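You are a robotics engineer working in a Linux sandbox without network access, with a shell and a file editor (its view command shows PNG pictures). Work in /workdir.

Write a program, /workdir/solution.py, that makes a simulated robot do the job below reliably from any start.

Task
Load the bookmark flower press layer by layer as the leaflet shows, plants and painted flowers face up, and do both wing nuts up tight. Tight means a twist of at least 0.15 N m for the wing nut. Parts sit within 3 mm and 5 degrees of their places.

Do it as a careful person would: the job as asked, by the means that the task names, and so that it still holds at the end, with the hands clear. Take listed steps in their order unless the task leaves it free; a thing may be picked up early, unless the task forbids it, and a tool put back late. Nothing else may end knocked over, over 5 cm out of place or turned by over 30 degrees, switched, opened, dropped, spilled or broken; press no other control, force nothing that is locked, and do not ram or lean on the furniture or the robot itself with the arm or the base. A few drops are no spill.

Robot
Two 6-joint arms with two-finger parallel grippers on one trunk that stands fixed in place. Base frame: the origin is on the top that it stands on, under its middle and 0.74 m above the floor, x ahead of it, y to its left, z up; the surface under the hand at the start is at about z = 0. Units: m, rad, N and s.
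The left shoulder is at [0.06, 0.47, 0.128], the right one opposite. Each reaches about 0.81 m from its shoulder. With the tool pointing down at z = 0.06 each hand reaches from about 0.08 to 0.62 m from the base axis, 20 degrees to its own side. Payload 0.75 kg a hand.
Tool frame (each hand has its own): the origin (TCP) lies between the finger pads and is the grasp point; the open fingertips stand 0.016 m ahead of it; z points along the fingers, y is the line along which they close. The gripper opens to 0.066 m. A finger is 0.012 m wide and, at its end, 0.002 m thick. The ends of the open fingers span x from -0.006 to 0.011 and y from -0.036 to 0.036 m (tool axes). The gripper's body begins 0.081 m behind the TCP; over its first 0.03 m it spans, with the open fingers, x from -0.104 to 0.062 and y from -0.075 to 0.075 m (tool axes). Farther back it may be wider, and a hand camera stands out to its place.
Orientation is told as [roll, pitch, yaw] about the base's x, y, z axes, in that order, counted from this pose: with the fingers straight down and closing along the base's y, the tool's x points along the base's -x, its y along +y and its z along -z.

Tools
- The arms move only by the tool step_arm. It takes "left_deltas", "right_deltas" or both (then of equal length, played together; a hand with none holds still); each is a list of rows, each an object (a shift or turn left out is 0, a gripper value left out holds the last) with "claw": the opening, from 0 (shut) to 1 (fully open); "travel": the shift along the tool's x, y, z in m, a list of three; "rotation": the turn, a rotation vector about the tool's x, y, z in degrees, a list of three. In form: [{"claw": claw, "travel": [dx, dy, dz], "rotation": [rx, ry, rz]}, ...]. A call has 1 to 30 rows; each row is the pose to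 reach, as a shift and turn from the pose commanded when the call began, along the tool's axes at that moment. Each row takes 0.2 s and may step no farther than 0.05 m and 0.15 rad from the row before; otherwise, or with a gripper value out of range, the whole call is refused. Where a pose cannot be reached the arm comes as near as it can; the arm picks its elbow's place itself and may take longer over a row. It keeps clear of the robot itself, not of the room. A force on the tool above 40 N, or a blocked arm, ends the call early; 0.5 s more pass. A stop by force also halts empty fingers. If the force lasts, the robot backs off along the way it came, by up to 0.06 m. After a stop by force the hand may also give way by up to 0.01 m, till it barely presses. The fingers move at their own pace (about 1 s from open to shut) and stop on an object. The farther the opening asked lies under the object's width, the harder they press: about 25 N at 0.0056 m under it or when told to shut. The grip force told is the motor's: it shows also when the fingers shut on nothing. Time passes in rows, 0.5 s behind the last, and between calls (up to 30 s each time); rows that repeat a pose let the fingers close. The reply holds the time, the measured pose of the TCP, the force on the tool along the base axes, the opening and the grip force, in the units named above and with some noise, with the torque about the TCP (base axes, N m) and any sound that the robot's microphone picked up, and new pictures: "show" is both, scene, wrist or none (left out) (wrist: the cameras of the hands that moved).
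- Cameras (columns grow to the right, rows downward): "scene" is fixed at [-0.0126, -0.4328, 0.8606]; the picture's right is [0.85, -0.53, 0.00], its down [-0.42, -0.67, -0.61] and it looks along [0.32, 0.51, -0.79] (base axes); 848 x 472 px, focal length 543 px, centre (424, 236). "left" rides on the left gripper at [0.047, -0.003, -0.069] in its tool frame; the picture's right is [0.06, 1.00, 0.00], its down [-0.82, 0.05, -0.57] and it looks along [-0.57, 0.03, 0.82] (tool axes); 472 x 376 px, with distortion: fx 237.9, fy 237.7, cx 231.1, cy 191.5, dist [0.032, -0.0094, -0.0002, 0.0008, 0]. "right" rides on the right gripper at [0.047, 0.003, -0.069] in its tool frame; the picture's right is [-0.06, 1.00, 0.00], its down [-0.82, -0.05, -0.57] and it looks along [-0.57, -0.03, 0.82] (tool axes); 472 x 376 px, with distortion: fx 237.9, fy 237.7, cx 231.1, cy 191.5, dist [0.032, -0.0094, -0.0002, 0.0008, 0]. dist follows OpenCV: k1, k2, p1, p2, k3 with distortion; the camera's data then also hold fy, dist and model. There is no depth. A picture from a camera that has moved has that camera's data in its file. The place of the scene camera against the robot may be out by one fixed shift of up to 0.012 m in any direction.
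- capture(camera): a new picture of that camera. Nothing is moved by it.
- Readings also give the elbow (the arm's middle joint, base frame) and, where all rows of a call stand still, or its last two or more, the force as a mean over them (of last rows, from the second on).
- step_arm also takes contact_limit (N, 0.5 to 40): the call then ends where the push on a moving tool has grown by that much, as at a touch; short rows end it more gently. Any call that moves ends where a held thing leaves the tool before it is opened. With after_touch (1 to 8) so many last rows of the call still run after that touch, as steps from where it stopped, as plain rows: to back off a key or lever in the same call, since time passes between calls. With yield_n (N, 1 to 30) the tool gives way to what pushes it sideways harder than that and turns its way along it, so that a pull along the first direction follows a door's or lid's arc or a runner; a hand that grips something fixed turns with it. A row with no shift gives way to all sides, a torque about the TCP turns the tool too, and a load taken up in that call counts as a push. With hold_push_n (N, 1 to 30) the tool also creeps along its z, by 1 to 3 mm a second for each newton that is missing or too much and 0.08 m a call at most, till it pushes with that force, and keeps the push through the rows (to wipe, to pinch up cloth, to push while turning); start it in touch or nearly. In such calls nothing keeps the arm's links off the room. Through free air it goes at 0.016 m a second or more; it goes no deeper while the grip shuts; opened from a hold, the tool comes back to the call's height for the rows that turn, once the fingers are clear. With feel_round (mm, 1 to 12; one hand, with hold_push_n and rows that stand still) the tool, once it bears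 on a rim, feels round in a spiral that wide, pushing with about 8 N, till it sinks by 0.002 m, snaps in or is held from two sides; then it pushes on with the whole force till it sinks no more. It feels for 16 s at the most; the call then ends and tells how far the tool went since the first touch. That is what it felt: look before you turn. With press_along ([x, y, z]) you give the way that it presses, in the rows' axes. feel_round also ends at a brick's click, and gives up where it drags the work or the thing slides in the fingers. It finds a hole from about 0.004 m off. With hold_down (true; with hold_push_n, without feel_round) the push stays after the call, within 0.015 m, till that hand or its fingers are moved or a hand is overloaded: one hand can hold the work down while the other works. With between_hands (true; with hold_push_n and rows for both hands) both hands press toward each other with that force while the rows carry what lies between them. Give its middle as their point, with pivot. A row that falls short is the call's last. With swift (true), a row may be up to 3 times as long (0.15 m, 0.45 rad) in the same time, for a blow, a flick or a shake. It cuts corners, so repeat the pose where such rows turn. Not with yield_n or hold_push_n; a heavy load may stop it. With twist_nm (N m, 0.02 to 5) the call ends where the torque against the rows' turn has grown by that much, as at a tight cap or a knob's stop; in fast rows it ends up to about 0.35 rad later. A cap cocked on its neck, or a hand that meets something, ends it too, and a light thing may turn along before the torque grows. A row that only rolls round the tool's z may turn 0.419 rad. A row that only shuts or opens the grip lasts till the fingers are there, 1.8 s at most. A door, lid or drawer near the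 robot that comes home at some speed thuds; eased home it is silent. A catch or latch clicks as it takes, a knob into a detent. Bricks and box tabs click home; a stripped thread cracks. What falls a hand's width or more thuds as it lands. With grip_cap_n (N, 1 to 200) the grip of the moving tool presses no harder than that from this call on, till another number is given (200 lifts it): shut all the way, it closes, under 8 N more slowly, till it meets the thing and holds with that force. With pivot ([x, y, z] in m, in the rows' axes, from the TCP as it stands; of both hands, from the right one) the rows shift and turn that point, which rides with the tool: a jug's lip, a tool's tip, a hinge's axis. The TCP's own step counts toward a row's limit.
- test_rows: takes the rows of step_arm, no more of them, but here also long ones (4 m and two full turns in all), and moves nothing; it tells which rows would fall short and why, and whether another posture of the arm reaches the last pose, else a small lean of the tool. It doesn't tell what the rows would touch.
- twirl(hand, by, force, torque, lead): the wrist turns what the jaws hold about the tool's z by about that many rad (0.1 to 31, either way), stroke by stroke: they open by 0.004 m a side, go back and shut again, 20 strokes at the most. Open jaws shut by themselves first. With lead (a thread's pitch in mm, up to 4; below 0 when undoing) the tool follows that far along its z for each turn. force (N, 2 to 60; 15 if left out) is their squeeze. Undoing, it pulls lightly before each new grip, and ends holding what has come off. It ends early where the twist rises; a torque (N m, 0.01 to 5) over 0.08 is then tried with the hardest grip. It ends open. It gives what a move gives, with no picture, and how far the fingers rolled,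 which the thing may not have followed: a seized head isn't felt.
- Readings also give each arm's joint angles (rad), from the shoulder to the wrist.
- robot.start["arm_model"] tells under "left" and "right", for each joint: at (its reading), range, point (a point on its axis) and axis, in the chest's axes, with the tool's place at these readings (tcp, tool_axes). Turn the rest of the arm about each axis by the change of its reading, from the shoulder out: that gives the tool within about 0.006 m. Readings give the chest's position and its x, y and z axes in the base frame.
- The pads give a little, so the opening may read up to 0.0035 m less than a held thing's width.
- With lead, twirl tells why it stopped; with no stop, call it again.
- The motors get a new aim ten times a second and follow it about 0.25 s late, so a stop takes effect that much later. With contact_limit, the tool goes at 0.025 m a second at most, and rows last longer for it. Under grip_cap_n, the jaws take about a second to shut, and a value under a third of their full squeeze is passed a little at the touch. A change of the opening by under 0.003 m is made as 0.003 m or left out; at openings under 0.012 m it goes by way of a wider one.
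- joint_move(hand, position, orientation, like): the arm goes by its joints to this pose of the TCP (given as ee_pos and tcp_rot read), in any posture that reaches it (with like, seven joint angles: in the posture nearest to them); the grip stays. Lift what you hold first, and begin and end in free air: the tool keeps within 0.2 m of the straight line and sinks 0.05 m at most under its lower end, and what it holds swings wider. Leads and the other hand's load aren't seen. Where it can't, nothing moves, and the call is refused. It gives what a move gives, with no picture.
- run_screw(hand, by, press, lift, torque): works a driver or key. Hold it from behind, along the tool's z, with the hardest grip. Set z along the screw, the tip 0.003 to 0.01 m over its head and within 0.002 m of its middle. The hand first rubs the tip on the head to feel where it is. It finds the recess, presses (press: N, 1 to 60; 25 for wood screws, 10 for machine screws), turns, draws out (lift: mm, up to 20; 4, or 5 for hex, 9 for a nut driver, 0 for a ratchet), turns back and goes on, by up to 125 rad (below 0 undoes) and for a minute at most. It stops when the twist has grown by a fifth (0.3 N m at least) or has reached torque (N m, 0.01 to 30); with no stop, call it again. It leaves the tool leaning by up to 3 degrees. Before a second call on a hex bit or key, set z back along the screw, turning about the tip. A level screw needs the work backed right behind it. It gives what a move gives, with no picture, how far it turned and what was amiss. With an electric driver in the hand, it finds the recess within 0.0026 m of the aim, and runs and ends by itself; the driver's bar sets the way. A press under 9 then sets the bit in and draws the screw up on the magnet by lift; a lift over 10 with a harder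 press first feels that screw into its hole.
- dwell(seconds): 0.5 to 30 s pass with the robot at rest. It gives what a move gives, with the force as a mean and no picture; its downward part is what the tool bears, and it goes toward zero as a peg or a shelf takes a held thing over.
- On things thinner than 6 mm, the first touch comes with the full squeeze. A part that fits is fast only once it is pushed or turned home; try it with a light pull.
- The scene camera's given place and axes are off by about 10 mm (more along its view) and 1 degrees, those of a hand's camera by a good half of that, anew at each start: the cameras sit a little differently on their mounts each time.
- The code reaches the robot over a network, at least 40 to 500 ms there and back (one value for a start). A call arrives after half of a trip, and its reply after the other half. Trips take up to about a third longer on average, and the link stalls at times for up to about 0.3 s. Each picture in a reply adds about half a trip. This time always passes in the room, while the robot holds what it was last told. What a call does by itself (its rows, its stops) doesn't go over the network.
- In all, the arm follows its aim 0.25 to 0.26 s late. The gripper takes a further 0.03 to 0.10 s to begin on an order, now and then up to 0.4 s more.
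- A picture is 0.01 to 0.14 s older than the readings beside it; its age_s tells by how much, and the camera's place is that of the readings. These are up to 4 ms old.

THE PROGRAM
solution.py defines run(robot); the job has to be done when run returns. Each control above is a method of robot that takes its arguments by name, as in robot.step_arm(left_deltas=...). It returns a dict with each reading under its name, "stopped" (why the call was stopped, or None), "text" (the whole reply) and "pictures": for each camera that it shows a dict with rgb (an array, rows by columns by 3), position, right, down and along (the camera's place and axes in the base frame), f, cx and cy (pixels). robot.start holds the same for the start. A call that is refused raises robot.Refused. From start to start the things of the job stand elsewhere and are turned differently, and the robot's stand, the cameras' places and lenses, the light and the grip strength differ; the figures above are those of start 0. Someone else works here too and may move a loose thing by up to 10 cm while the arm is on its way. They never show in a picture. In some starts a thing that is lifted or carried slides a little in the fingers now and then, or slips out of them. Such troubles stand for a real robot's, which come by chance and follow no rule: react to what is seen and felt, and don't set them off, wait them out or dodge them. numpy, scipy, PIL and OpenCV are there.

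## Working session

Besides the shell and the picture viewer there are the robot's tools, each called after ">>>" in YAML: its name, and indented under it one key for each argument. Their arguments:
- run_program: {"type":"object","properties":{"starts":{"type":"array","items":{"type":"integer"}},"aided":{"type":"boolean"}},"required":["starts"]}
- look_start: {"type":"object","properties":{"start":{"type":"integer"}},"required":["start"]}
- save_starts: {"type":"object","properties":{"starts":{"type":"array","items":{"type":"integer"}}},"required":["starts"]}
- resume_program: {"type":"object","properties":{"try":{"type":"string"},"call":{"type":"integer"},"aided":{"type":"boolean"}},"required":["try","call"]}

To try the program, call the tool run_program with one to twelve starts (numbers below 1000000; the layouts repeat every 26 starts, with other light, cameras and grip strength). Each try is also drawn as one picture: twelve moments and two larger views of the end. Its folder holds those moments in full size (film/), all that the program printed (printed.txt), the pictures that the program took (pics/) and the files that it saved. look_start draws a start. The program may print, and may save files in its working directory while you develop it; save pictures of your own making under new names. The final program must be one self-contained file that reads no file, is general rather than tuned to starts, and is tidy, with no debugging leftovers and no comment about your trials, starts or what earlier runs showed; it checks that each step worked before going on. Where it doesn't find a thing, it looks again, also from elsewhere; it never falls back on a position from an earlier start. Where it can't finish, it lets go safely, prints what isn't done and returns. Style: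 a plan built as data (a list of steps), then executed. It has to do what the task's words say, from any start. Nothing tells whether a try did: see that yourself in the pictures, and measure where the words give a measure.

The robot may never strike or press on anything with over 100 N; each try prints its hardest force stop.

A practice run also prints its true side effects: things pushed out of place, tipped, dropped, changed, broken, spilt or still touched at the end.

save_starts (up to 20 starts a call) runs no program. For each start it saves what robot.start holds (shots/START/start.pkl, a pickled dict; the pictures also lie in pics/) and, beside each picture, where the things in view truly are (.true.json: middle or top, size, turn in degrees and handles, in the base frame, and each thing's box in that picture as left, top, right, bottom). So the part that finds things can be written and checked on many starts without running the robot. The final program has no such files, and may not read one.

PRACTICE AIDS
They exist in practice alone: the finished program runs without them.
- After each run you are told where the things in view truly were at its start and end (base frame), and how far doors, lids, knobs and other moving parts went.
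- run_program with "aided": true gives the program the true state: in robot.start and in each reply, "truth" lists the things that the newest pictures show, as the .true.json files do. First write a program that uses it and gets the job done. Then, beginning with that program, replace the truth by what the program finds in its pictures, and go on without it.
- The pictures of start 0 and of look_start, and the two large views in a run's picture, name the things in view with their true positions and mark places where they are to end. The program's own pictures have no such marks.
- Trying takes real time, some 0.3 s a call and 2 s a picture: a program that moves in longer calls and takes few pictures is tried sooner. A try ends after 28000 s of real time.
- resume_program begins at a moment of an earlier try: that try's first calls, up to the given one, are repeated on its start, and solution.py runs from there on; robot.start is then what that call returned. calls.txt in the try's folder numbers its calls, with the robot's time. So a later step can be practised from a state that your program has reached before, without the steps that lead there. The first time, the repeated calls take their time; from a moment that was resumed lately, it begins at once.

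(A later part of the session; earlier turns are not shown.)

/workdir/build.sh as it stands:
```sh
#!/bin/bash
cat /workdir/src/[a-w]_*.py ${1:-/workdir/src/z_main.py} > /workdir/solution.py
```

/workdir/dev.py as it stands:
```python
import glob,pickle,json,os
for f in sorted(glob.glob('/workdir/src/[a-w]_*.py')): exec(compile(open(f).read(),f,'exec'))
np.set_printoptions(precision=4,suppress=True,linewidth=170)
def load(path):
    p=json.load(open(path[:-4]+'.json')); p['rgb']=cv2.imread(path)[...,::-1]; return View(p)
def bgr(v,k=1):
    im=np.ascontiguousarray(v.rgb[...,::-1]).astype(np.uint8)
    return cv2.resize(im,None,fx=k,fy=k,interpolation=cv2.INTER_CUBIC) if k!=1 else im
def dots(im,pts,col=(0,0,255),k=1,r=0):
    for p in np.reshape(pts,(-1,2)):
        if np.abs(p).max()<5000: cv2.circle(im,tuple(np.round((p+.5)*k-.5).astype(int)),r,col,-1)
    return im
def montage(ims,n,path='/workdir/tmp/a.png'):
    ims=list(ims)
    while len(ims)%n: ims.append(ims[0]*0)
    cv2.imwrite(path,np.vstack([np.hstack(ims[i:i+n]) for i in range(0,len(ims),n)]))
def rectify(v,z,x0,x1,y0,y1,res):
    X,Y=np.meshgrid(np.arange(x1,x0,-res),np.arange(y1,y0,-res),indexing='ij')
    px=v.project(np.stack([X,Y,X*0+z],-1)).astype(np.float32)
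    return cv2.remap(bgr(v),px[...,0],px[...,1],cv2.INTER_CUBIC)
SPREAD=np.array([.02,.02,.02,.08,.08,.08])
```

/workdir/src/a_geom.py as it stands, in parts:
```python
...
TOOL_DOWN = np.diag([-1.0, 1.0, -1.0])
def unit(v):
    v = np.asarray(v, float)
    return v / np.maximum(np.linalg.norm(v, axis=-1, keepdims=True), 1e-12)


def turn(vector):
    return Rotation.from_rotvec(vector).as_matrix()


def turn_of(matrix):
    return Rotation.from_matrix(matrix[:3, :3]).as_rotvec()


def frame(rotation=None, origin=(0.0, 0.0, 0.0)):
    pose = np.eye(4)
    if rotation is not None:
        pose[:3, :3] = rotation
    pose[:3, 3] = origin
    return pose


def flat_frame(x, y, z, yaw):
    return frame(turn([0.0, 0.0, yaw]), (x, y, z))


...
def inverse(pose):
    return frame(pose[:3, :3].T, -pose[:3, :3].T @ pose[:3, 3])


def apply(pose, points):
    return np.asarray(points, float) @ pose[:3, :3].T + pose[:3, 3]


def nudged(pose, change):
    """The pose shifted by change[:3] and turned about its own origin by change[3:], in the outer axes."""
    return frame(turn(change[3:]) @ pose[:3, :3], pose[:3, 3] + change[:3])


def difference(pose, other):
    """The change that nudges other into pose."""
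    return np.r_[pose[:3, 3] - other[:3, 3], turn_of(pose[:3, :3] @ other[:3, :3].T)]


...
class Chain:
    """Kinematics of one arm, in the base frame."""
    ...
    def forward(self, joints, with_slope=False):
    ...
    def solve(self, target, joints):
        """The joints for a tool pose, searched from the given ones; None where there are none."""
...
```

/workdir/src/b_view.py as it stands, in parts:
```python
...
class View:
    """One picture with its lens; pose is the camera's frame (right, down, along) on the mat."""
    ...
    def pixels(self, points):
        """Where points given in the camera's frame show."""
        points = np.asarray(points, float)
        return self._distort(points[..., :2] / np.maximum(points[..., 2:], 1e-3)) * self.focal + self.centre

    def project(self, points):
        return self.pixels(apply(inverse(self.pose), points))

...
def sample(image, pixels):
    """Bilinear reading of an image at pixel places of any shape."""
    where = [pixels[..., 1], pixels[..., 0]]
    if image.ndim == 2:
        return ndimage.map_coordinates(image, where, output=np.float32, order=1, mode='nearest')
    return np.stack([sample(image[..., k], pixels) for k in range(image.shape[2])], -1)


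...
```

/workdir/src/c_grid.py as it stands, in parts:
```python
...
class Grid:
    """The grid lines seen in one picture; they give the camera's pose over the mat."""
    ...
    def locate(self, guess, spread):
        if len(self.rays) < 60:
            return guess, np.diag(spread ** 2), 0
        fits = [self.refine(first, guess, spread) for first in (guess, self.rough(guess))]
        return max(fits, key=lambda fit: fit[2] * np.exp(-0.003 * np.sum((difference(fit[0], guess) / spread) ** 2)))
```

```bash
cd /workdir; cat > t2.py <<'E'
from dev import *
import sys
st,log=pickle.load(open('runs/005_start%s/log.pkl'%sys.argv[1],'rb'))
chest=frame(np.array(st['chest axes']).T,st['chest position'])
M=flat_frame(.375,-.015,0,0)
np.set_printoptions(precision=1,suppress=True,linewidth=200,formatter={'float':lambda x:'%6.1f'%x})
for h,tag,qc,r in log:
    if h!=sys.argv[2]: continue
    ch=Chain(st['arm_model'][h],chest)
    qr=np.array(r[h+'_joint angles'])[Chain.JOINTS]
    T=frame(Rotation.from_euler('xyz',r[h+'_tcp_rot']).as_matrix()@TOOL_DOWN,r[h+'_ee_pos'])
    q=ch.solve(T,qr)
    s='%-6s cmd-q %s  qr-q %s'%(tag,(qc-q)*1e3,(qr-q)*1e3)
    if h in r['pictures']:
        v=View(r['pictures'][h]); g=Grid(v); guess=inverse(M)@v.told
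        p,c,n=g.locate(guess,SPREAD); d=difference(p,guess)
        s+=' true-told %s %d'%(d*1e3,n)
    print(s)
E
python3 t2.py 1 right
```

```text
jm     cmd-q [  -0.7  -28.5   -2.0   -1.0   -1.4   -0.5]  qr-q [  -0.0    2.0   -2.5   -0.5    0.2   -0.3]
still  cmd-q [  -0.9  -28.2   -4.1   -1.0    0.5   -0.7]  qr-q [  -0.2    0.2    0.4   -0.5    0.0   -0.5] true-told [  -3.1    4.9    2.0  -20.0   -2.9   47.9] 2089
sweep  cmd-q [   0.4  -23.5   -0.5    4.1    2.1    0.5]  qr-q [   0.1   -0.1    1.0   -0.4    0.7    0.7]
sweep  cmd-q [   5.4  -17.8   -5.7    1.9    4.5    4.9]  qr-q [   0.1    0.7   -1.1   -0.6    1.1    0.2] true-told [  -3.0    5.0    2.1  -19.9   -2.4   48.3] 2057
sweep  cmd-q [   2.0  -13.2   -5.8    2.6    7.0    2.3]  qr-q [  -0.3    0.2    0.7    0.1   -1.4   -0.4]
sweep  cmd-q [   4.6   -7.1   -4.8    0.4    5.7    3.3]  qr-q [  -0.8    1.4   -1.3   -0.1    1.3    0.6] true-told [  -3.2    5.1    2.0  -19.1   -2.8   48.1] 2042
sweep  cmd-q [   1.3   -4.2   -3.0    3.1    3.7   -0.8]  qr-q [   0.0    1.3   -1.5   -0.3   -0.7    0.4]
sweep  cmd-q [   5.6   -3.0   -5.1    1.4    8.3    3.7]  qr-q [  -0.7   -1.5    0.4   -0.1    0.9   -0.0] true-told [  -3.2    5.1    2.0  -18.1   -2.9   48.2] 2003
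sweep  cmd-q [   0.5   -9.3  -11.7   -2.4    4.6   -1.7]  qr-q [  -0.8   -0.8    0.8    1.1    0.2   -0.5]
sweep  cmd-q [  -3.6  -12.5  -18.3    2.6    5.2   -2.9]  qr-q [  -1.9    1.0   -2.8    0.2    2.8   -0.7] true-told [  -3.3    5.1    1.9  -18.3   -2.5   48.3] 1987
sweep  cmd-q [  -2.0  -19.2  -13.3   -1.7   -0.4   -3.2]  qr-q [  -0.3   -0.7    0.2   -0.2    0.2   -1.0]
sweep  cmd-q [  -2.9  -23.3  -12.7   -6.2   -4.1   -4.0]  qr-q [  -0.2    0.2   -1.2    0.3   -0.6    0.2] true-told [  -3.1    5.1    2.0  -19.0   -1.9   48.2] 2069
sweep  cmd-q [  -5.3  -28.2  -13.6    0.9   -5.4   -7.1]  qr-q [  -0.6    0.3   -0.1   -0.5    0.2    0.1]
sweep  cmd-q [  -3.1  -29.0  -13.0   -4.1   -3.8   -4.4]  qr-q [   1.6    1.5   -0.5   -1.5   -0.2    0.8] true-told [  -3.0    5.2    2.3  -20.0   -2.4   47.1] 2151
sweep  cmd-q [  -6.2  -31.0  -11.9    1.9   -5.5   -6.9]  qr-q [  -0.6    0.5   -0.3    0.4   -0.9   -0.7]
sweep  cmd-q [  -2.4  -29.4  -15.4   -3.0   -4.3   -1.9]  qr-q [  -0.7    0.1    1.1    0.6    0.3   -0.7] true-told [  -2.9    4.9    2.2  -20.8   -2.5   47.9] 2093
sweep  cmd-q [  -5.0  -30.1  -13.1    0.2   -3.8   -5.3]  qr-q [   0.7    1.4   -0.6   -0.3    0.8   -1.0]
sweep  cmd-q [  -2.1  -33.7  -11.0   -3.8   -4.4   -2.6]  qr-q [  -0.4    0.8   -0.5    0.7   -0.8   -2.4] true-told [  -2.9    4.9    2.3  -22.0   -3.5   47.1] 2092
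sweep  cmd-q [  -4.5  -34.0  -10.8   -0.7   -7.2   -4.8]  qr-q [   0.2    0.5   -0.3    0.9    0.4    0.4]
sweep  cmd-q [  -3.0  -32.0  -11.5    2.0   -3.1   -1.3]  qr-q [  -0.3   -1.6    0.0    1.5   -1.5    1.0] true-told [  -2.7    5.0    2.3  -23.3   -2.5   46.6] 2027
sweep  cmd-q [   1.6  -24.9   -8.0    2.0    2.2    2.3]  qr-q [  -0.7    0.6    0.5   -0.4   -1.2   -0.5]
sweep  cmd-q [   4.5  -19.5   -4.0    0.1    1.8    6.8]  qr-q [  -0.9    1.0   -0.5   -0.3    0.4    0.1] true-told [  -2.6    5.0    2.5  -22.8   -4.1   46.9] 2060
sweep  cmd-q [   4.3  -14.8    2.8   -1.7   -0.5    8.4]  qr-q [   1.0    0.6    1.3   -0.2   -2.0    0.6]
sweep  cmd-q [  -0.2   -9.0   -2.2    4.3    3.4    1.7]  qr-q [   0.5    1.5   -1.7    0.8    1.0   -1.0] true-told [  -2.8    4.9    2.3  -21.7   -4.1   47.2] 2069
sweep  cmd-q [   1.4   -4.3   -4.8    2.7    6.9    2.9]  qr-q [  -1.9    1.2   -0.2    1.3    1.5   -0.9]
sweep  cmd-q [   4.0   -3.9    0.5   -0.4   -0.7    4.3]  qr-q [  -0.3   -0.5   -0.0   -1.9    0.8    0.6] true-told [  -3.0    4.9    2.4  -21.0   -3.8   47.6] 2120
dither cmd-q [  -1.4  -16.1   -4.8   -1.0   -2.6    1.0]  qr-q [  -0.7   -0.2   -1.3   -0.2    0.0    0.5] true-told [  -3.0    5.0    2.1  -20.3   -3.2   48.1] 2089
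dither cmd-q [   1.0  -18.1  -10.0   -2.3   -0.5   -1.1]  qr-q [  -0.0   -0.4    0.5    1.1   -0.8   -0.6] true-told [  -2.9    5.0    2.0  -21.0   -3.5   47.5] 2084
dither cmd-q [  -3.8  -15.9   -7.1   -0.9   -2.3   -4.2]  qr-q [  -0.6   -0.4   -1.6   -0.8    0.5    0.8] true-told [  -3.0    5.0    2.4  -21.2   -3.7   47.5] 2107
roll   cmd-q [  -1.9   -5.4   -6.7   -1.1   -5.3   -2.4]  qr-q [  -1.2    0.1   -0.2   -0.6   -0.8   -0.1] true-told [  -5.4   -0.9    0.4   -8.5    3.8   48.2] 1239
roll   cmd-q [  -1.2   -6.6   -5.2   -0.3   -4.3    4.1]  qr-q [  -0.5   -1.1    1.3    0.3   -0.7    0.3] true-told [  -5.4    2.1    2.0  -14.7   -3.4   48.3] 1578
roll   cmd-q [  -1.7   -7.0   -7.3    0.7    2.2    4.4]  qr-q [  -1.0    0.5   -0.8    1.2    1.8   -0.4] true-told [   0.5    5.0    2.0  -23.5   -0.3   47.2] 1648
roll   cmd-q [  -1.2   -7.0   -8.3    0.3    3.1    3.0]  qr-q [  -0.5    0.5   -1.8    0.9    0.7   -1.8] true-told [   2.5    3.3    0.9  -21.8   -1.6   48.9] 1492
roll   cmd-q [  -0.7   -8.0   -8.2   -0.7    2.8   -7.4]  qr-q [  -0.0   -0.5   -0.7   -2.2    0.3   -0.1] true-told [  -3.0    5.0    2.2  -21.2   -4.3   47.5] 2117
claw   cmd-q [  -0.9   -8.3   -8.1    0.0    2.2   -0.7]  qr-q [  -0.2    1.2   -0.6   -1.4   -0.2    0.5] true-told [  -3.3    5.1    2.4  -21.1   -4.1   47.4] 1940
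claw   cmd-q [  -1.5   -9.3   -6.5    1.3    0.1   -1.6]  qr-q [  -0.8    0.1    1.0   -0.1   -2.3   -0.4] true-told [  -3.4    5.1    2.4  -21.4   -4.6   47.2] 1695
claw   cmd-q [  -1.5   -9.3   -6.5    1.3    0.1   -1.6]  qr-q [  -0.8    0.1    1.0   -0.1   -2.3   -0.4] true-told [  -3.5    5.2    2.5  -22.0   -4.9   47.1] 1504
claw   cmd-q [  -1.5   -9.3   -6.5    1.3    0.1   -1.6]  qr-q [  -0.8    0.1    1.0   -0.1   -2.3   -0.4] true-told [  -3.2    5.0    2.5  -21.1   -3.6   47.6] 2095
pose   cmd-q [  -3.7  -20.5    0.1    1.1    2.0   -4.1]  qr-q [  -0.9    0.2   -1.6   -0.3    1.6   -1.0] true-told [  -3.8    4.5    1.7  -19.3   -5.3   47.7] 1148
pose   cmd-q [  -2.8    1.3  -22.4    1.7    5.4   -3.2]  qr-q [   0.0    0.5   -0.8    0.5   -0.6   -0.0] true-told [  -0.4    4.7    1.6  -17.0    7.9   48.4] 961
pose   cmd-q [  -6.8   -7.4   -6.6    8.1  -13.5   -2.8]  qr-q [  -0.5    0.1   -0.8    0.6   -1.7    0.0] true-told [  -2.4    4.0    2.9  -18.8  -15.6   46.1] 1073
pose   cmd-q [   2.2  -25.4    6.2  -11.1   -4.0   -1.2]  qr-q [  -0.0   -0.9    0.3   -2.1   -0.2    1.2] true-told [  -4.1   -4.0   -2.6  -34.4   -7.7   31.4] 1445
```

```bash
cd /workdir; cat > exp/e3.py <<'E'

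import pickle
def ori(yaw,pitch=0,roll=0):
    return Rotation.from_euler('xyz',[roll,pitch,yaw],degrees=True).as_matrix()@TOOL_DOWN
def run(robot):
    st=robot.start
    chest=frame(np.array(st['chest axes']).T,st['chest position'])
    log=[]
    for h,sg in (('right',1),):
        ch=Chain(st['arm_model'][h],chest)
        S={}
        def note(tag,r,qc):
            log.append((h,tag,qc.copy(),{k:v for k,v in r.items() if k not in('truth',)}))
        def jm(T):
            e=Rotation.from_matrix(T[:3,:3]@TOOL_DOWN).as_euler('xyz')
            r=robot.joint_move(hand=h,position=list(T[:3,3]),orientation=list(e))
            q=np.array(r[h+'_joint angles'])[Chain.JOINTS]
            S['q']=ch.solve(T,q); note('jm',r,S['q'])
        def play(qs,tag,show='none',claw=None):
            T0=ch.forward(S['q']); rows=[]
            for q in qs:
                d=inverse(T0)@ch.forward(q)
                rows.append({'travel':list(d[:3,3]),'rotation':list(np.degrees(turn_of(d)))})
                if claw is not None: rows[-1]['claw']=claw
            r=robot.step_arm(**{h+'_deltas':rows},show=show); S['q']=np.array(qs[-1]); note(tag,r,S['q'])
        jm(frame(ori(90*sg),(.34,-.08*sg+.0,.12)))
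        q0=S['q'].copy()
        for k in list(range(0,22))+list(range(22,0,-1)):
            play([q0+k*.001*np.array([1,1,-1,1,1,1])],'fine')
        for k in range(4): play([S['q']]*5,'wait')
        rs=np.random.RandomState(0)
        for rep in range(12):
            q1=q0+rs.uniform(-.01,.01,6)
            A=np.array([.007,.02,.010,.005,.008,.008])
            play([q1+A*(1-i/20)*(-1)**i for i in range(14) for _ in range(2)]+[q1],'dith')
        for rep in range(12):
            q1=q0+rs.uniform(-.01,.01,6)
            d=np.array([1,1,1,1,1,1])*.03
            play([q1-d]*4+[q1-d*(1-i/8) for i in range(9)],'ramp')
    pickle.dump((st,log),open('log.pkl','wb'))
E
./build.sh exp/e3.py; cat > t3.py <<'E'
from dev import *
import sys
st,log=pickle.load(open(sys.argv[1]+'/log.pkl','rb'))
chest=frame(np.array(st['chest axes']).T,st['chest position'])
np.set_printoptions(precision=1,suppress=True,linewidth=200,formatter={'float':lambda x:'%5.1f'%x})
q0=None
for h,tag,qc,r in log:
    ch=Chain(st['arm_model'][h],chest)
    qr=np.array(r[h+'_joint angles'])[Chain.JOINTS]
    T=frame(Rotation.from_euler('xyz',r[h+'_tcp_rot']).as_matrix()@TOOL_DOWN,r[h+'_ee_pos'])
    q=ch.solve(T,qr)
    if q0 is None: q0=q
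    print('%-4s c-q %s'%(tag,(qc-q)*1e3), ('q %s'%((q-q0)*1e3) if tag in('fine','wait') else ''))
E
```

```text
(no output)
```

>>> run_program:
  starts: [3]

```text
start 3: the program ran to its end; ended at 185 s after 73 calls; force stops 0; side effects: none; picture: runs/006_start3/film.png
truly, at the start (base frame, m): corrugated card middle [0.275, 0.24, 0.019], turned -90.0 degrees; pansy sheet middle [0.37, -0.27, 0.019], turned -90.0 degrees; pink blotter middle [0.465, 0.24, 0.019], turned -90.0 degrees; corrugated card middle [0.465, -0.27, 0.019], turned -90.0 degrees; fern sheet middle [0.37, 0.24, 0.019], turned -90.0 degrees; pink blotter middle [0.275, -0.27, 0.019], turned -90.0 degrees; painted top board middle [0.47, -0.015, 0.014], turned -90.0 degrees; washer middle [0.26, 0.01, 0.018], turned -90.0 degrees; washer middle [0.26, -0.04, 0.018], turned -90.0 degrees; wing nut middle [0.222, 0.057, 0.013], turned 99.0 degrees; wing nut middle [0.222, -0.113, 0.015], turned -17.0 degrees; press base middle [0.36, -0.015, 0.038], turned -90.0 degrees; blue project board middle [0.375, -0.015, 0.009], turned -90.0 degrees; leaflet middle [0.635, -0.015, 0.133], turned -90.0 degrees
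truly, at the end (base frame, m): corrugated card middle [0.275, 0.24, 0.019], turned -90.0 degrees; pansy sheet middle [0.37, -0.27, 0.019], turned -90.0 degrees; pink blotter middle [0.465, 0.24, 0.019], turned -90.0 degrees; corrugated card middle [0.465, -0.27, 0.019], turned -90.0 degrees; fern sheet middle [0.37, 0.24, 0.019], turned -90.0 degrees; pink blotter middle [0.275, -0.27, 0.019], turned -90.0 degrees; painted top board middle [0.47, -0.015, 0.014], turned -90.0 degrees; washer middle [0.26, 0.01, 0.018], turned -90.0 degrees; washer middle [0.26, -0.04, 0.018], turned -90.0 degrees; wing nut middle [0.222, 0.057, 0.013], turned 99.0 degrees; wing nut middle [0.222, -0.113, 0.015], turned -17.0 degrees; press base middle [0.36, -0.015, 0.038], turned -90.0 degrees; blue project board middle [0.375, -0.015, 0.009], turned -90.0 degrees; leaflet middle [0.635, -0.015, 0.133], turned -90.0 degrees
```

```bash
cd /workdir; python3 t3.py $(ls -d runs/*_start3 | tail -1)
```

```text
jm   c-q [ -3.3 -36.2   3.4   3.2  -4.2  -4.0] 
fine c-q [ -3.1 -35.2   1.6   3.2  -3.5  -3.8] q [ -0.2  -1.1   1.8  -0.0  -0.7  -0.2]
fine c-q [ -2.4 -33.2  -2.3   4.1  -0.5  -3.1] q [  0.1  -2.0   4.7   0.0  -2.7   0.1]
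fine c-q [ -1.3 -30.7  -4.8   0.9   1.1  -1.2] q [  0.1  -3.5   6.2   4.2  -3.3  -0.7]
fine c-q [  0.0 -28.7  -6.8   1.3   2.9   0.2] q [ -0.3  -4.6   7.2   4.8  -4.1  -1.2]
fine c-q [  1.0 -27.5  -7.4   2.3   3.3   1.2] q [ -0.3  -4.7   6.7   4.8  -3.5  -1.2]
fine c-q [  2.0 -26.0  -9.0   3.3   4.4   2.2] q [ -0.3  -5.3   7.4   4.8  -3.6  -1.2]
fine c-q [  2.6 -25.3  -9.4   4.3   5.1   2.8] q [  0.1  -4.9   6.7   4.8  -3.3  -0.8]
fine c-q [  3.5 -23.6 -10.7   4.4   0.1   3.8] q [  0.2  -5.6   7.0   5.8   2.7  -0.8]
fine c-q [  2.2 -22.7 -10.9   5.3   0.4   3.5] q [  2.6  -5.6   6.3   5.8   3.3   0.6]
fine c-q [  2.2 -21.6 -11.4   7.0   1.4   2.3] q [  3.6  -5.7   5.8   5.1   3.4   2.7]
fine c-q [  1.2 -20.7 -11.5   8.0   1.6   3.4] q [  5.5  -5.5   4.8   5.1   4.2   2.6]
fine c-q [  2.6 -18.8 -13.7   7.9   4.5   5.0] q [  5.1  -6.5   6.0   6.3   2.3   2.0]
fine c-q [  3.2 -17.2 -13.7   1.0   0.9   4.9] q [  5.6  -7.0   5.0  14.1   6.8   3.1]
fine c-q [  3.9 -16.6 -13.3   2.0   1.0   5.7] q [  5.8  -6.6   3.6  14.2   7.8   3.4]
fine c-q [  3.9 -16.2 -13.3   3.0   1.6   5.7] q [  6.8  -6.1   2.7  14.2   8.2   4.3]
fine c-q [  3.8 -15.4 -13.3   3.9   1.8   6.5] q [  7.9  -5.8   1.7  14.2   9.0   4.5]
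fine c-q [  4.1 -14.0 -14.6   3.8   4.3   8.1] q [  8.6  -6.2   1.9  15.4   7.5   3.9]
fine c-q [  3.7 -12.9 -15.4   5.6   5.6   7.5] q [ 10.1  -6.4   1.8  14.6   7.2   5.5]
fine c-q [  3.5 -12.2 -15.8   6.5   6.4   7.4] q [ 11.2  -6.0   1.2  14.6   7.4   6.6]
fine c-q [  3.8 -10.7 -14.4   4.2   0.1   2.0] q [ 12.0  -6.5  -1.2  17.9  14.7  13.0]
fine c-q [  5.0 -10.6 -12.3   2.9   2.1   2.8] q [ 11.7  -5.7  -4.3  20.2  13.7  13.2]
fine c-q [  5.8  -9.9 -11.8   0.3  -1.7   3.1] q [ 11.9  -5.3  -5.8  23.9  18.5  13.9]
fine c-q [  5.7 -11.0  -8.8   1.2  -2.7   3.0] q [ 13.0  -3.3  -9.9  23.9  20.5  15.1]
fine c-q [  4.2 -11.4  -8.7  -0.9  -1.7   3.7] q [ 13.6  -3.9  -8.9  25.0  18.5  13.4]
fine c-q [  3.1 -12.7  -7.2  -1.9  -2.9   2.5] q [ 13.7  -3.6  -9.4  25.0  18.7  13.5]
fine c-q [  2.6 -14.0  -4.3  -2.8  -5.5   2.0] q [ 13.2  -3.2 -11.3  25.0  20.3  13.0]
fine c-q [  1.6 -15.0  -3.3  -3.8  -6.5   1.0] q [ 13.2  -3.2 -11.3  25.0  20.3  13.0]
fine c-q [  0.7 -16.2  -2.0  -4.8  -7.6   0.2] q [ 13.0  -3.0 -11.7  25.0  20.4  12.9]
fine c-q [ -0.8 -17.2  -3.7  -2.4   5.0  -0.6] q [ 13.5  -3.0  -8.9  21.5   6.8  12.6]
fine c-q [ -0.3 -18.2  -2.4  -2.7   2.8  -0.3] q [ 12.0  -3.1  -9.2  20.9   8.0  11.3]
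fine c-q [ -0.4 -18.7  -2.6  -3.7   2.5  -0.3] q [ 11.1  -3.6  -8.1  20.9   7.3  10.3]
fine c-q [  0.5 -19.0  -3.5  -6.3   1.5  -0.1] q [  9.2  -4.3  -6.2  22.5   7.3   9.2]
fine c-q [ -0.9 -21.5   1.1   0.3  -3.6  -3.0] q [  9.6  -2.8  -9.7  14.9  11.4  11.0]
fine c-q [ -1.8 -22.2   1.3  -0.7  -4.1  -3.9] q [  9.5  -3.0  -9.0  14.9  10.9  10.9]
fine c-q [ -2.7 -23.0   1.8  -1.7  -4.9  -4.8] q [  9.4  -3.3  -8.5  14.9  10.7  10.8]
fine c-q [ -1.1 -23.4   0.8  -2.7  -4.5  -5.1] q [  6.8  -3.9  -6.5  14.8   9.3  10.2]
fine c-q [ -1.0 -24.0   1.3  -3.6  -5.3  -3.0] q [  5.7  -4.2  -5.9  14.7   9.1   7.1]
fine c-q [ -1.8 -25.1   2.9  -1.3  -4.5  -4.4] q [  5.5  -4.1  -6.5  11.4   7.3   7.4]
fine c-q [ -2.1 -25.8  -3.2  -1.7   0.4  -4.8] q [  4.8  -4.5   0.6  10.8   1.4   6.8]
fine c-q [ -1.9 -26.4  -2.8  -2.6  -0.4  -4.6] q [  3.7  -4.8   1.1  10.8   1.2   5.7]
fine c-q [ -2.6 -26.6  -3.4  -2.8   0.0  -5.4] q [  3.3  -5.6   2.8   9.9  -0.2   5.4]
fine c-q [ -1.0 -28.4  -0.1  -3.9  -3.9  -3.8] q [  0.7  -4.8   0.5  10.1   2.7   2.8]
fine c-q [ -1.4 -28.0  -1.5  -3.2  -2.8  -4.5] q [  0.1  -6.3   2.8   8.4   0.6   2.5]
fine c-q [ -2.1 -28.4  -1.4  -2.8  -3.7  -5.5] q [ -0.1  -6.9   3.8   7.0   0.5   2.5]
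wait c-q [ -2.1 -27.5  -2.5  -2.8  -3.5  -5.4] q [ -0.2  -7.7   4.9   7.0   0.3   2.5]
wait c-q [ -1.9 -27.1  -2.6  -2.8  -3.9  -5.3] q [ -0.3  -8.2   4.9   7.0   0.6   2.4]
wait c-q [ -1.8 -26.6  -2.6  -2.8  -4.2  -5.2] q [ -0.5  -8.6   5.0   7.0   1.0   2.2]
wait c-q [ -1.2 -26.5  -2.9  -2.8  -4.1  -4.6] q [ -1.0  -8.8   5.3   6.9   0.9   1.7]
dith c-q [ -0.5 -19.7  -7.2   0.5  -0.5  -0.5] 
dith c-q [  0.1 -19.2 -10.8   1.5   2.9  -3.2] 
dith c-q [  0.9 -16.5  -6.4  -2.8   2.3   3.4] 
dith c-q [ -1.8 -18.8  -8.5   0.3   2.9  -0.8] 
dith c-q [  2.2 -19.1  -8.1  -0.0  -0.3   3.8] 
dith c-q [  1.5 -16.0  -2.9   2.2  -2.8   1.6] 
dith c-q [ -1.1 -18.7  -5.6   1.6   2.9  -1.2] 
dith c-q [ -1.7 -19.4  -7.7   1.9  -2.6  -3.7] 
dith c-q [  1.4 -19.5  -4.8   1.4  -2.6   5.6] 
dith c-q [  0.0 -22.8  -7.6   0.7   1.6   3.7] 
dith c-q [  1.0 -17.1  -8.3  -1.4   1.5   0.3] 
dith c-q [ -0.3 -17.3  -9.9   1.0   2.4  -1.9] 
ramp c-q [  3.9  -3.5  -5.8   1.0   6.8   8.0] 
ramp c-q [  3.9  -6.5  -0.1   1.2  -0.2   7.5] 
ramp c-q [  3.7  -5.1  -1.7   0.1   1.2   7.7] 
ramp c-q [  3.3  -3.4  -5.2   1.8   7.2   4.2] 
ramp c-q [  2.3  -5.1  -3.9   0.2   4.3  -0.6] 
ramp c-q [  2.5  -5.4  -6.3   1.7   5.5   6.3] 
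ramp c-q [  3.8  -6.6  -0.0   3.6   2.6  -0.9] 
ramp c-q [  0.3  -5.0  -2.0   7.0   4.2   4.1] 
ramp c-q [  2.2  -6.9   0.0   2.0   0.3   7.1] 
ramp c-q [  4.4  -5.6  -3.6   1.8   2.8   7.7] 
ramp c-q [  0.8  -7.1  -1.1   3.1   1.8  -0.9] 
ramp c-q [ -1.0  -7.0   0.8   4.4   1.7  -3.3] 
```

```bash
cd /workdir; cat > t4.py <<'E'
from dev import *
from scipy.optimize import least_squares
M=flat_frame(.375,-.015,0,0)
out={}
def edge_pts(v,a,b,reach=4):
    g=np.log(v.rgb.sum(2)+60); g=v.rgb.sum(2)
    t=unit(b-a); n=np.array([-t[1],t[0]]); L=np.linalg.norm(b-a)
    P=a+np.outer(np.arange(3,L-3,1.5),t); o=np.arange(-reach,reach+.01,.25)
    pr=sample(g,P[:,None]+o[None,:,None]*n); d=np.abs(ndimage.gaussian_filter1d(pr,2,axis=1,order=1))
    k=d[:,1:-1].argmax(1)+1; i=np.arange(len(k)); off=o[k]+.25*(d[i,k-1]-d[i,k+1])/(2*(d[i,k-1]-2*d[i,k]+d[i,k+1])-1e-9)
    return P+off[:,None]*n
for s in (1,3,4):
  st,log=pickle.load(open('runs/005_start%s/log.pkl'%s,'rb'))
  for hand in ('right','left'):
    Ps=[];J=[]
    for h,tag,qc,r in log:
        if h!=hand: continue
        T=frame(Rotation.from_euler('xyz',r[h+'_tcp_rot']).as_matrix()@TOOL_DOWN,r[h+'_ee_pos'])
        if tag in('roll','pose','dither'):
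            v=View(r['pictures'][h]); p,c,n=Grid(v).locate(inverse(M)@v.told,SPREAD); Ps.append((tag,T,p)); nom=inverse(T)@v.told
        if tag=='claw': J.append((r[h+'_finger_gap'],r['pictures'][h]))
    R=[x for x in Ps if x[0]=='roll']
    # world correction W and mount X with  p = W T X ; z shift and z turn of X fixed at nominal
    def res(x):
        X=nudged(nom,np.r_[x[0],x[1],0,x[2],x[3],0]); e=[]
        for _,T,p in R: e.append(difference(nudged(inverse(M)@T,np.zeros(6))@X,inverse(frame(turn(x[7:10]),x[4:7]))@p)*[1,1,1,.15,.15,.15])
        return np.ravel(e)*1e3
    f=least_squares(res,np.zeros(10)); X=nudged(nom,np.r_[f.x[0],f.x[1],0,f.x[2],f.x[3],0])
    print(s,hand,'nom',nom[:3,3],'mount',f.x[:4]*1e3,'rms',f.fun.std())
    out[s,hand]=(nom,X,J)
pickle.dump(out,open('tmp/mount.pkl','wb'))
ims=[]
for k,(nom,X,J) in out.items():
    gap,pic=J[-1]; v=View(pic); v.pose=X
    im=bgr(v,3); im=np.clip(255*(im/255.)**.6,0,255).astype(np.uint8)
    dots(im,v.project([[x,y*gap/2,.016] for x in(-.006,.006) for y in(-1,1)]),k=3,r=2)
    ims.append(im[270:570,330:1130])
montage(ims,2)
E
python3 t4.py
```

```text
1 right nom [ 0.0472  0.0029 -0.0683] mount [-5.0607  4.3304  6.8737 -0.5397] rms 0.3832052127270604
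1 left nom [ 0.0473 -0.0018 -0.0682] mount [ 6.3929  0.1062  0.9062 -3.8071] rms 0.47408212147138445
3 right nom [ 0.0472  0.0024 -0.0684] mount [  0.8816  -3.0908   3.7707 -17.4618] rms 0.2968425295608763
3 left nom [ 0.0479 -0.0032 -0.0683] mount [-1.551   1.0665  6.1519  3.222 ] rms 0.49591144070214127
4 right nom [ 0.0471  0.0023 -0.0684] mount [ 0.0663 -2.023  -8.4115 -1.8634] rms 0.36853794128025213
4 left nom [ 0.0475 -0.0032 -0.0681] mount [-2.5743  3.1191 -5.5444 -5.9973] rms 0.4678965842740939
```

View /workdir/tmp/a.png

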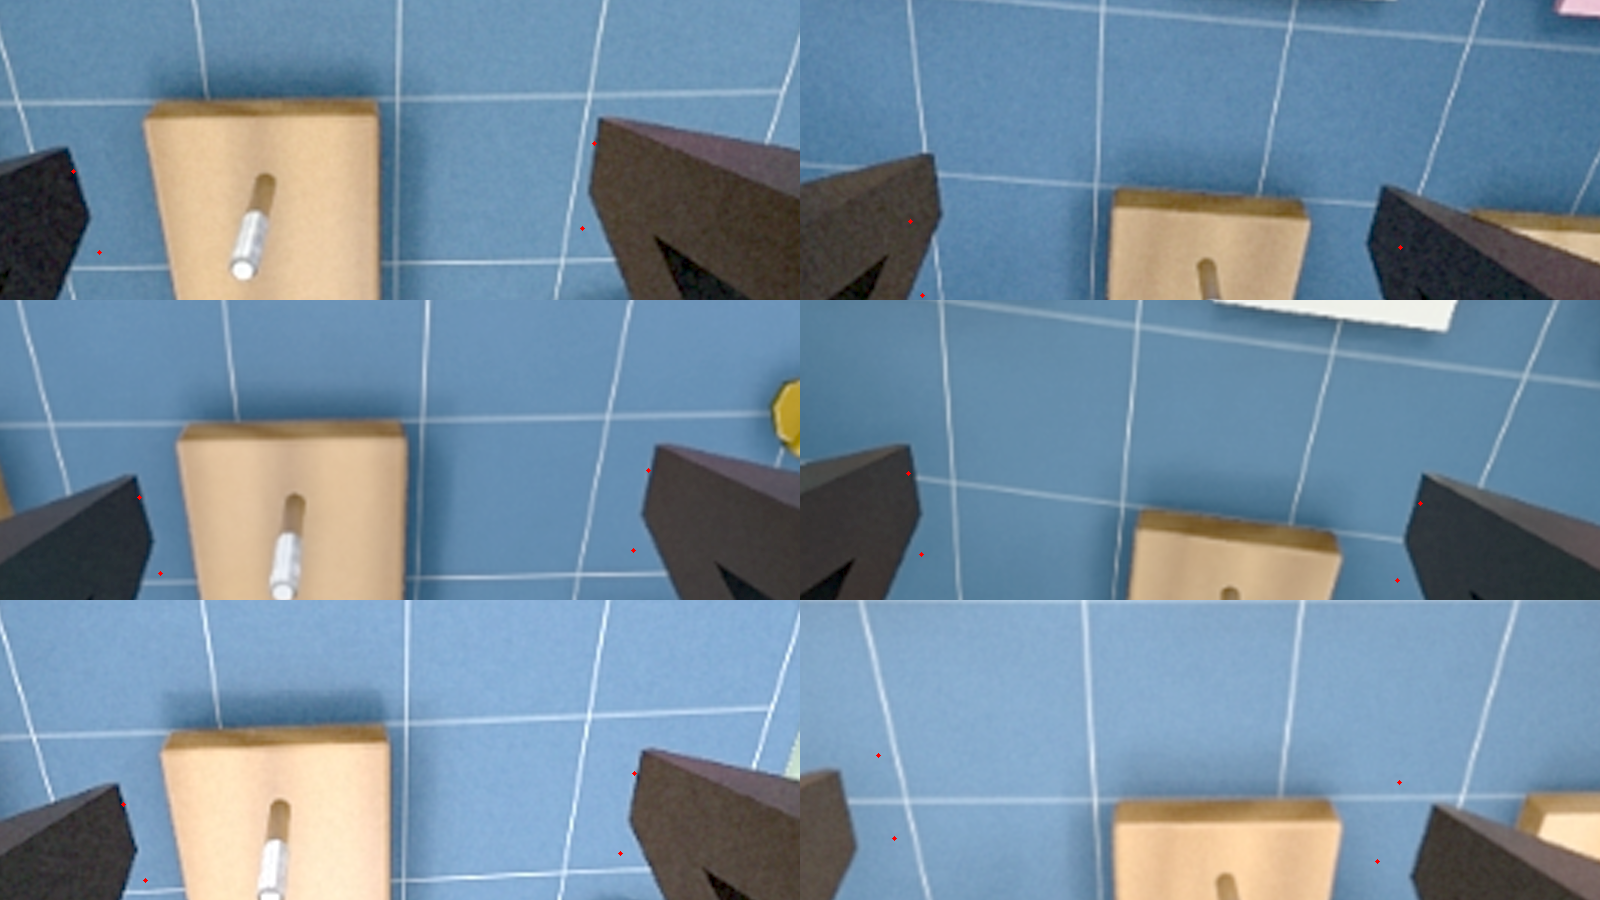

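```bash
cd /workdir; cat > t5.py <<'E'
from dev import *
from scipy.optimize import least_squares
out=pickle.load(open('tmp/mount.pkl','rb'))
def outline(m,gap,side):
    x1,x2,al,dx,dy,t,yo=m
    P=np.array([[x1+.03*dx,t+.03*dy,-.014],[x1,t,.016],[x1,0,.016],[x2,0,.016],[x2-.04*al,0,-.024]])
    P[:,1]=(P[:,1]+gap/2+yo)*side
    return P
def segs(m,gap):
    A=[];B=[]
    for side in(-1,1):
        P=outline(m,gap,side)
        for a,b,n in((0,1,14),(2,3,10),(3,4,16)):
            for f in np.linspace(.15,.85,n): A.append(P[a]+f*(P[b]-P[a])); B.append(P[a]+(f+.01*-side)*(P[b]-P[a]))
    return np.array(A),np.array(B)
def pn(v,X,m,gap):
    A,B=segs(m,gap); a=v.pixels(apply(inverse(X),A)); t=unit(v.pixels(apply(inverse(X),B))-a); return a,np.stack([t[:,1],-t[:,0]],1)
def meas(v,a,n,reach):
    g=v.rgb.max(2); o=np.arange(-reach,reach+.01,.25)
    pr=np.minimum(sample(g,a[:,None]+o[None,:,None]*n[:,None]),85 if reach>3 else 255); d=ndimage.gaussian_filter1d(pr,2,axis=1,order=1)
    k=d[:,1:-1].argmax(1)+1; i=np.arange(len(k)); off=o[k]+.25*np.clip((d[i,k-1]-d[i,k+1])/(2*(d[i,k-1]-2*d[i,k]+d[i,k+1])-1e-9),-1,1)
    return a+off[:,None]*n, d[i,k]>2
keys=list(out); V={k:[(g,View(p)) for g,p in out[k][2] if g>.03] for k in keys}
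x=np.r_[[.009,-.002,.3,.1,.35,.001,0],np.zeros(6*len(keys))]
def X_(x,i): return nudged(out[keys[i]][1],x[7+6*i:13+6*i])
for it,reach in enumerate((22,14,8,5,3,2,2)):
    obs=[[meas(v,*pn(v,X_(x,i),x[:7],g),reach) for g,v in V[k]] for i,k in enumerate(keys)]
    def res(x):
        e=[]
        for i,k in enumerate(keys):
            for (g,v),(p,ok) in zip(V[k],obs[i]):
                a,n=pn(v,X_(x,i),x[:7],g); e.append(((a-p)*n).sum(1)*ok)
            e.append(x[7+6*i:13+6*i]/[.0003,.0003,.02,.002,.002,.05])
        e.append([(x[5]-.001)/.0005])
        return np.concatenate(e)
    f=least_squares(res,x,loss='soft_l1',f_scale=.5,x_scale=1e-3); x=f.x; print(reach,np.median(np.abs(f.fun)),x[:7])
print(x[7:].reshape(-1,6)*1e3)
pickle.dump({k:X_(x,i) for i,k in enumerate(keys)},open('tmp/mount2.pkl','wb'))
ims=[]
for i,k in enumerate(keys):
    gap,v=V[k][-1-i%3]; im=bgr(v,2); im=np.clip(255*(im/255.)**.6,0,255).astype(np.uint8)
    dots(im,pn(v,X_(x,i),x[:7],gap)[0],k=2,r=1); ims.append(im[200:520,150:850])
montage(ims,2)
E
python3 t5.py
```

```text
22 0.4155800024824634 [ 0.0075 -0.0033  0.1453  0.2269  0.3839 -0.0005  0.0017]
14 0.33628843974780975 [ 0.0078 -0.0026  0.1414  0.2185  0.4268 -0.      0.0012]
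8 0.28921655520080636 [ 0.0081 -0.0026  0.1453  0.215   0.4327 -0.0006  0.0012]
5 0.27368596268916057 [ 0.0081 -0.0026  0.1453  0.2183  0.4167 -0.0005  0.0012]
3 0.21249136137619923 [ 0.0084 -0.0025  0.1377  0.214   0.4052  0.0002  0.0009]
2 0.2245229474828304 [ 0.0083 -0.0025  0.1376  0.2165  0.3982  0.0004  0.0009]
2 0.22603817386597042 [ 0.0083 -0.0025  0.1376  0.2176  0.3954  0.0004  0.0009]
[[  0.1277  -1.1516  -3.3205 -10.7841  -0.4826  -2.4193]
 [ -0.053   -0.3096 -16.42     3.3225   0.1158 -11.0479]
 [ -0.0794  -0.0348  -2.9851   0.3916   0.0794   4.4973]
 [  0.0856   0.0595  -5.0715   0.2617   0.1333   4.1028]
 [ -0.0586  -0.0424  -2.5757   0.1019   0.1865   2.8465]
 [  0.0032  -0.1032   8.7769   0.4788  -0.1408  -4.8931]]
```

View /workdir/tmp/a.png

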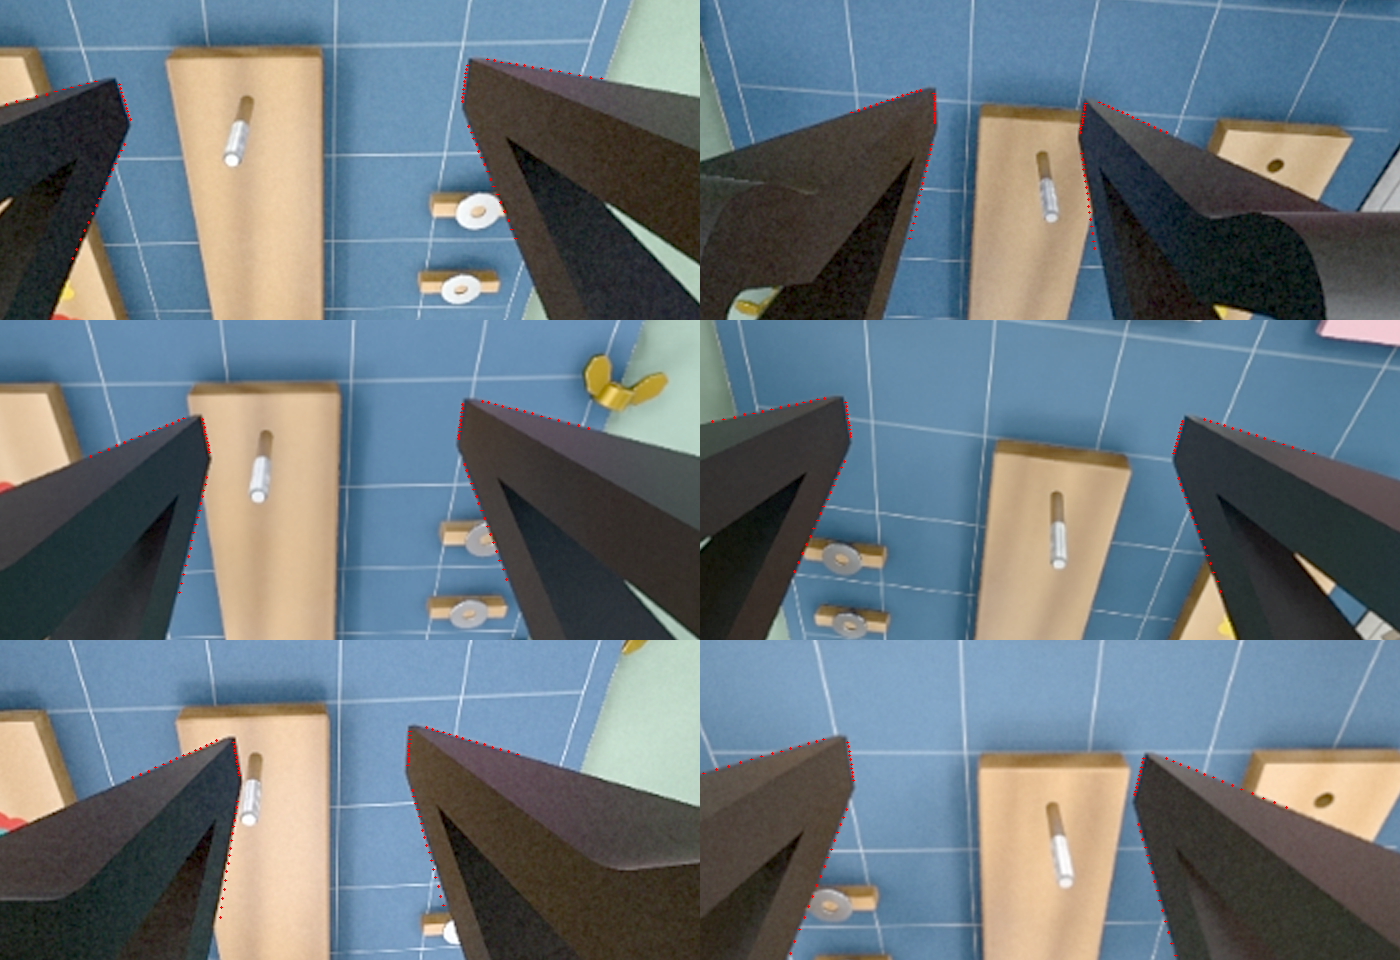

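```bash
cd /workdir; sed -i 's/x1,x2,al,dx,dy,t,yo=m/x1,x2,al,dx,dy,sl,yo=m; t=.001/; s/\[x2-.04\*al,0,-.024\]/[x2-.04*al,.04*sl,-.024]/; s/e.append(\[(x\[5\]-.001)\/.0005\])/pass/' t5.py; python3 t5.py | tail -8
cat > t6.py <<'E'
from dev import *
from scipy.optimize import least_squares
M=flat_frame(.375,-.015,0,0)
mounts=pickle.load(open('tmp/mount2.pkl','rb'))
for s in (1,3,4):
  st,log=pickle.load(open('runs/005_start%s/log.pkl'%s,'rb'))
  chest=frame(np.array(st['chest axes']).T,st['chest position'])
  for hand in ('right','left'):
    ch=Chain(st['arm_model'][hand],chest); D=[]
    for h,tag,qc,r in [(hand,'pose',0,st)]+log:
        if h!=hand or tag not in('roll','pose','still'): continue
        T=frame(Rotation.from_euler('xyz',r[h+'_tcp_rot']).as_matrix()@TOOL_DOWN,r[h+'_ee_pos'])
        q=ch.solve(T,np.array(r[h+'_joint angles'])[Chain.JOINTS])
        v=View(r['pictures'][h]); p,c,n=Grid(v).locate(inverse(M)@v.told,SPREAD)
        tt=M@p@inverse(mounts[s,hand]); qt=ch.solve(tt,q); 
        if s==3: print(hand,tag,'q',q.round(2),'dq',((qt-q)*1e3).round(1),n)
        D.append((q,M@p))
    def grav(q):
        P,J=ch.forward(q,True); return J[2]
    for comp in (0,1):
      def res(x):
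        X=nudged(mounts[s,hand],x[6:12]); e=[]
        for q,p in D:
            e.append(difference(ch.forward(q+x[:6]-comp*x[12:18]*grav(q))@X,p)*[1,1,1,.15,.15,.15])
        return np.r_[np.ravel(e)*1e3,x[6:12]/[.002,.002,.002,.02,.02,.02]*.3,x[12:]*3]
      f=least_squares(res,np.zeros(18),x_scale=1e-2)
      print(s,hand,comp,'rms %.2f max %.2f'%(f.fun[:-12].std(),np.abs(f.fun[:-12]).max()),(f.x*1e3).round(1))
E
python3 t6.py
```

```text
2 0.11830138968586093 [ 0.0094 -0.0008  0.3509  0.1889  0.4844  0.0983 -0.    ]
2 0.11934151379782282 [ 0.0094 -0.0008  0.3508  0.1884  0.4859  0.0983 -0.    ]
[[  0.0155  -0.096   -0.3121   0.2026   0.324    1.1944]
 [ -0.0434  -0.724  -13.4148  -0.1908  -0.3297 -12.2191]
 [ -0.0718  -0.036   -0.1047   0.2355  -0.0918   4.4845]
 [  0.06    -0.0488  -2.1358  -1.1936   0.2591   4.3647]
 [ -0.0441  -0.0433   0.2568   0.2002   0.0802   2.6271]
 [  0.0906  -0.1011  11.4158   0.2464  -0.3413  -4.463 ]]
1 right 0 rms 0.61 max 2.72 [  1.    4.1  -5.8  -5.9  15.5 -47.   -0.3  -0.1  -0.8  -1.    2.1   0.    0.    0.    0.    0.    0.    0. ]
1 right 1 rms 0.56 max 2.67 [  1.6   5.1   1.   -7.1  16.9 -46.4  -0.1   0.   -0.4  -1.6   2.1  -0.1  -0.   -1.6 -30.7  92.1 -48.    0. ]
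1 left 0 rms 0.98 max 3.30 [ 23.8 -10.9  21.9 -31.  -41.9  45.9  -0.1   0.5  -2.9   0.1   0.2  -2.7   0.    0.    0.    0.    0.    0. ]
1 left 1 rms 0.93 max 3.27 [ 24.1 -24.9  50.4 -31.3 -42.1  45.9  -0.    0.6  -2.9   0.2   0.6  -3.   -0.   32.9 -99.8  16.6 -72.9  -0.5]
right pose q [0.97 0.64 0.64 0.   1.88 0.96] dq [  1.8  -0.4  -5.2 -10.1  20.3 -57.6] 1276
right still q [ 0.88  0.34  1.49 -0.    1.35 -0.69] dq [ -0.9  11.1 -22.7  -9.7  39.3 -58.7] 2084
right roll q [ 0.88  0.31  1.49 -0.    1.35 -1.88] dq [ -4.4   8.8 -16.   -5.5  32.  -62.9] 1214
right roll q [ 0.88  0.32  1.49 -0.    1.35 -1.29] dq [ -1.6   8.6 -18.7  -9.6  36.  -58.8] 1567
right roll q [ 0.88  0.32  1.49 -0.    1.35 -0.09] dq [ -2.4  10.6 -22.4  -6.7  38.8 -59.9] 1711
right roll q [ 0.88  0.32  1.49 -0.    1.35  0.51] dq [ -1.7   6.5 -15.   -7.5  30.5 -59.5] 1564
right roll q [ 0.88  0.32  1.49 -0.    1.36 -0.68] dq [ -1.4  10.6 -22.5  -9.5  39.7 -59. ] 2049
right pose q [ 0.81 -0.02  2.14 -0.    1.05 -0.75] dq [ -0.7   7.9 -15.  -10.5  34.5 -57.3] 1083
right pose q [ 0.51  0.41  1.52 -0.    1.23 -1.06] dq [ -2.1  19.8 -35.8 -10.7  47.6 -59.5] 1023
right pose q [ 0.92  0.52  1.3   0.19  1.11 -0.72] dq [ -4.4  11.5 -26.3  -7.6  43.9 -60.2] 1007
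right pose q [ 1.31  0.19  1.97 -0.83  0.99 -1.35] dq [ -4.3   1.9  -3.6  -6.2  22.3 -59.7] 1344
3 right 0 rms 0.69 max 2.56 [ -2.5   8.1 -14.9  -7.   30.  -60.6  -0.1   0.   -0.8  -1.7   1.8   0.    0.    0.    0.    0.    0.    0. ]
3 right 1 rms 0.61 max 2.49 [ -1.9  14.6  -9.3  -8.5  31.9 -59.3   0.2   0.2  -0.4  -2.3   1.5  -0.7   0.  -12.9 -28.4 105.   -2.7   0.2]
left pose q [ 0.86 -0.06  1.42  0.    1.8   0.85] dq [-27.  -12.4   0.4  45.6  22.3  21.6] 1183
left still q [ 0.88  0.32  1.49 -0.    1.35 -0.69] dq [-21.7  -1.6 -10.2  41.7  29.9  27.5] 1913
left roll q [ 0.88  0.31  1.49 -0.    1.35 -1.88] dq [-25.4  -7.4   1.3  47.6  18.8  24.6] 1284
left roll q [ 0.88  0.32  1.49 -0.    1.35 -1.29] dq [-21.   -4.7  -4.9  40.9  25.1  28.4] 1653
left roll q [ 0.88  0.32  1.49 -0.    1.35 -0.09] dq [-22.3  -3.3  -7.4  43.1  27.7  27.4] 1524
left roll q [ 0.88  0.32  1.49 -0.    1.35  0.51] dq [-22.7 -13.2  10.2  43.4  10.1  24.8] 1457
left roll q [ 0.88  0.32  1.49 -0.    1.35 -0.68] dq [-22.2  -2.2  -8.8  43.1  30.1  30.6] 1890
left pose q [ 0.81 -0.02  2.14 -0.    1.05 -0.76] dq [-24.3  -5.8  -0.9  41.1  22.7  26.5] 1105
left pose q [ 0.5   0.41  1.52 -0.    1.23 -1.06] dq [-24.2  10.3 -24.7  42.1  37.3  24.4] 912
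left pose q [ 0.92  0.52  1.29  0.2   1.13 -0.73] dq [-21.1  -1.6 -10.6  42.7  31.1  30.1] 1220
left pose q [ 1.31  0.19  1.97 -0.83  0.99 -1.34] dq [-16.7  -9.9   8.1  37.6  16.6  38.8] 1533
3 left 0 rms 0.72 max 3.36 [-21.8  -7.9   2.7  43.7  18.4  23.7  -0.5   0.8  -0.8   1.7   2.4  -3.8   0.    0.    0.    0.    0.    0. ]
3 left 1 rms 0.68 max 3.49 [-21.9 -20.   26.9  43.2  19.6  24.2  -0.6   0.7  -0.5   1.7   2.3  -3.2   0.   28.5 -88.4  30.6  81.4   0.1]
4 right 0 rms 0.81 max 2.92 [-13.7   3.3 -10.8  13.7  29.5 -62.1  -0.5  -0.1  -1.1  -0.6   4.1   0.3   0.    0.    0.    0.    0.    0. ]
4 right 1 rms 0.76 max 3.01 [ -13.4   -1.    19.4   12.8   32.5  -61.4   -0.4   -0.    -0.6   -0.7    3.5    0.     0.    11.3 -114.3   62.5  128.6    0.2]
4 left 0 rms 0.76 max 2.68 [ 20.6  -7.8  15.9 -25.6 -30.7 -28.5   0.    0.2  -2.6  -1.2  -0.4  -0.9   0.    0.    0.    0.    0.    0. ]
4 left 1 rms 0.69 max 2.61 [  21.   -23.6   49.2  -26.4  -29.4  -28.1    0.1    0.2   -2.2   -0.9   -0.1   -0.8    0.    36.2 -120.2   48.3   31.3    0.3]
```

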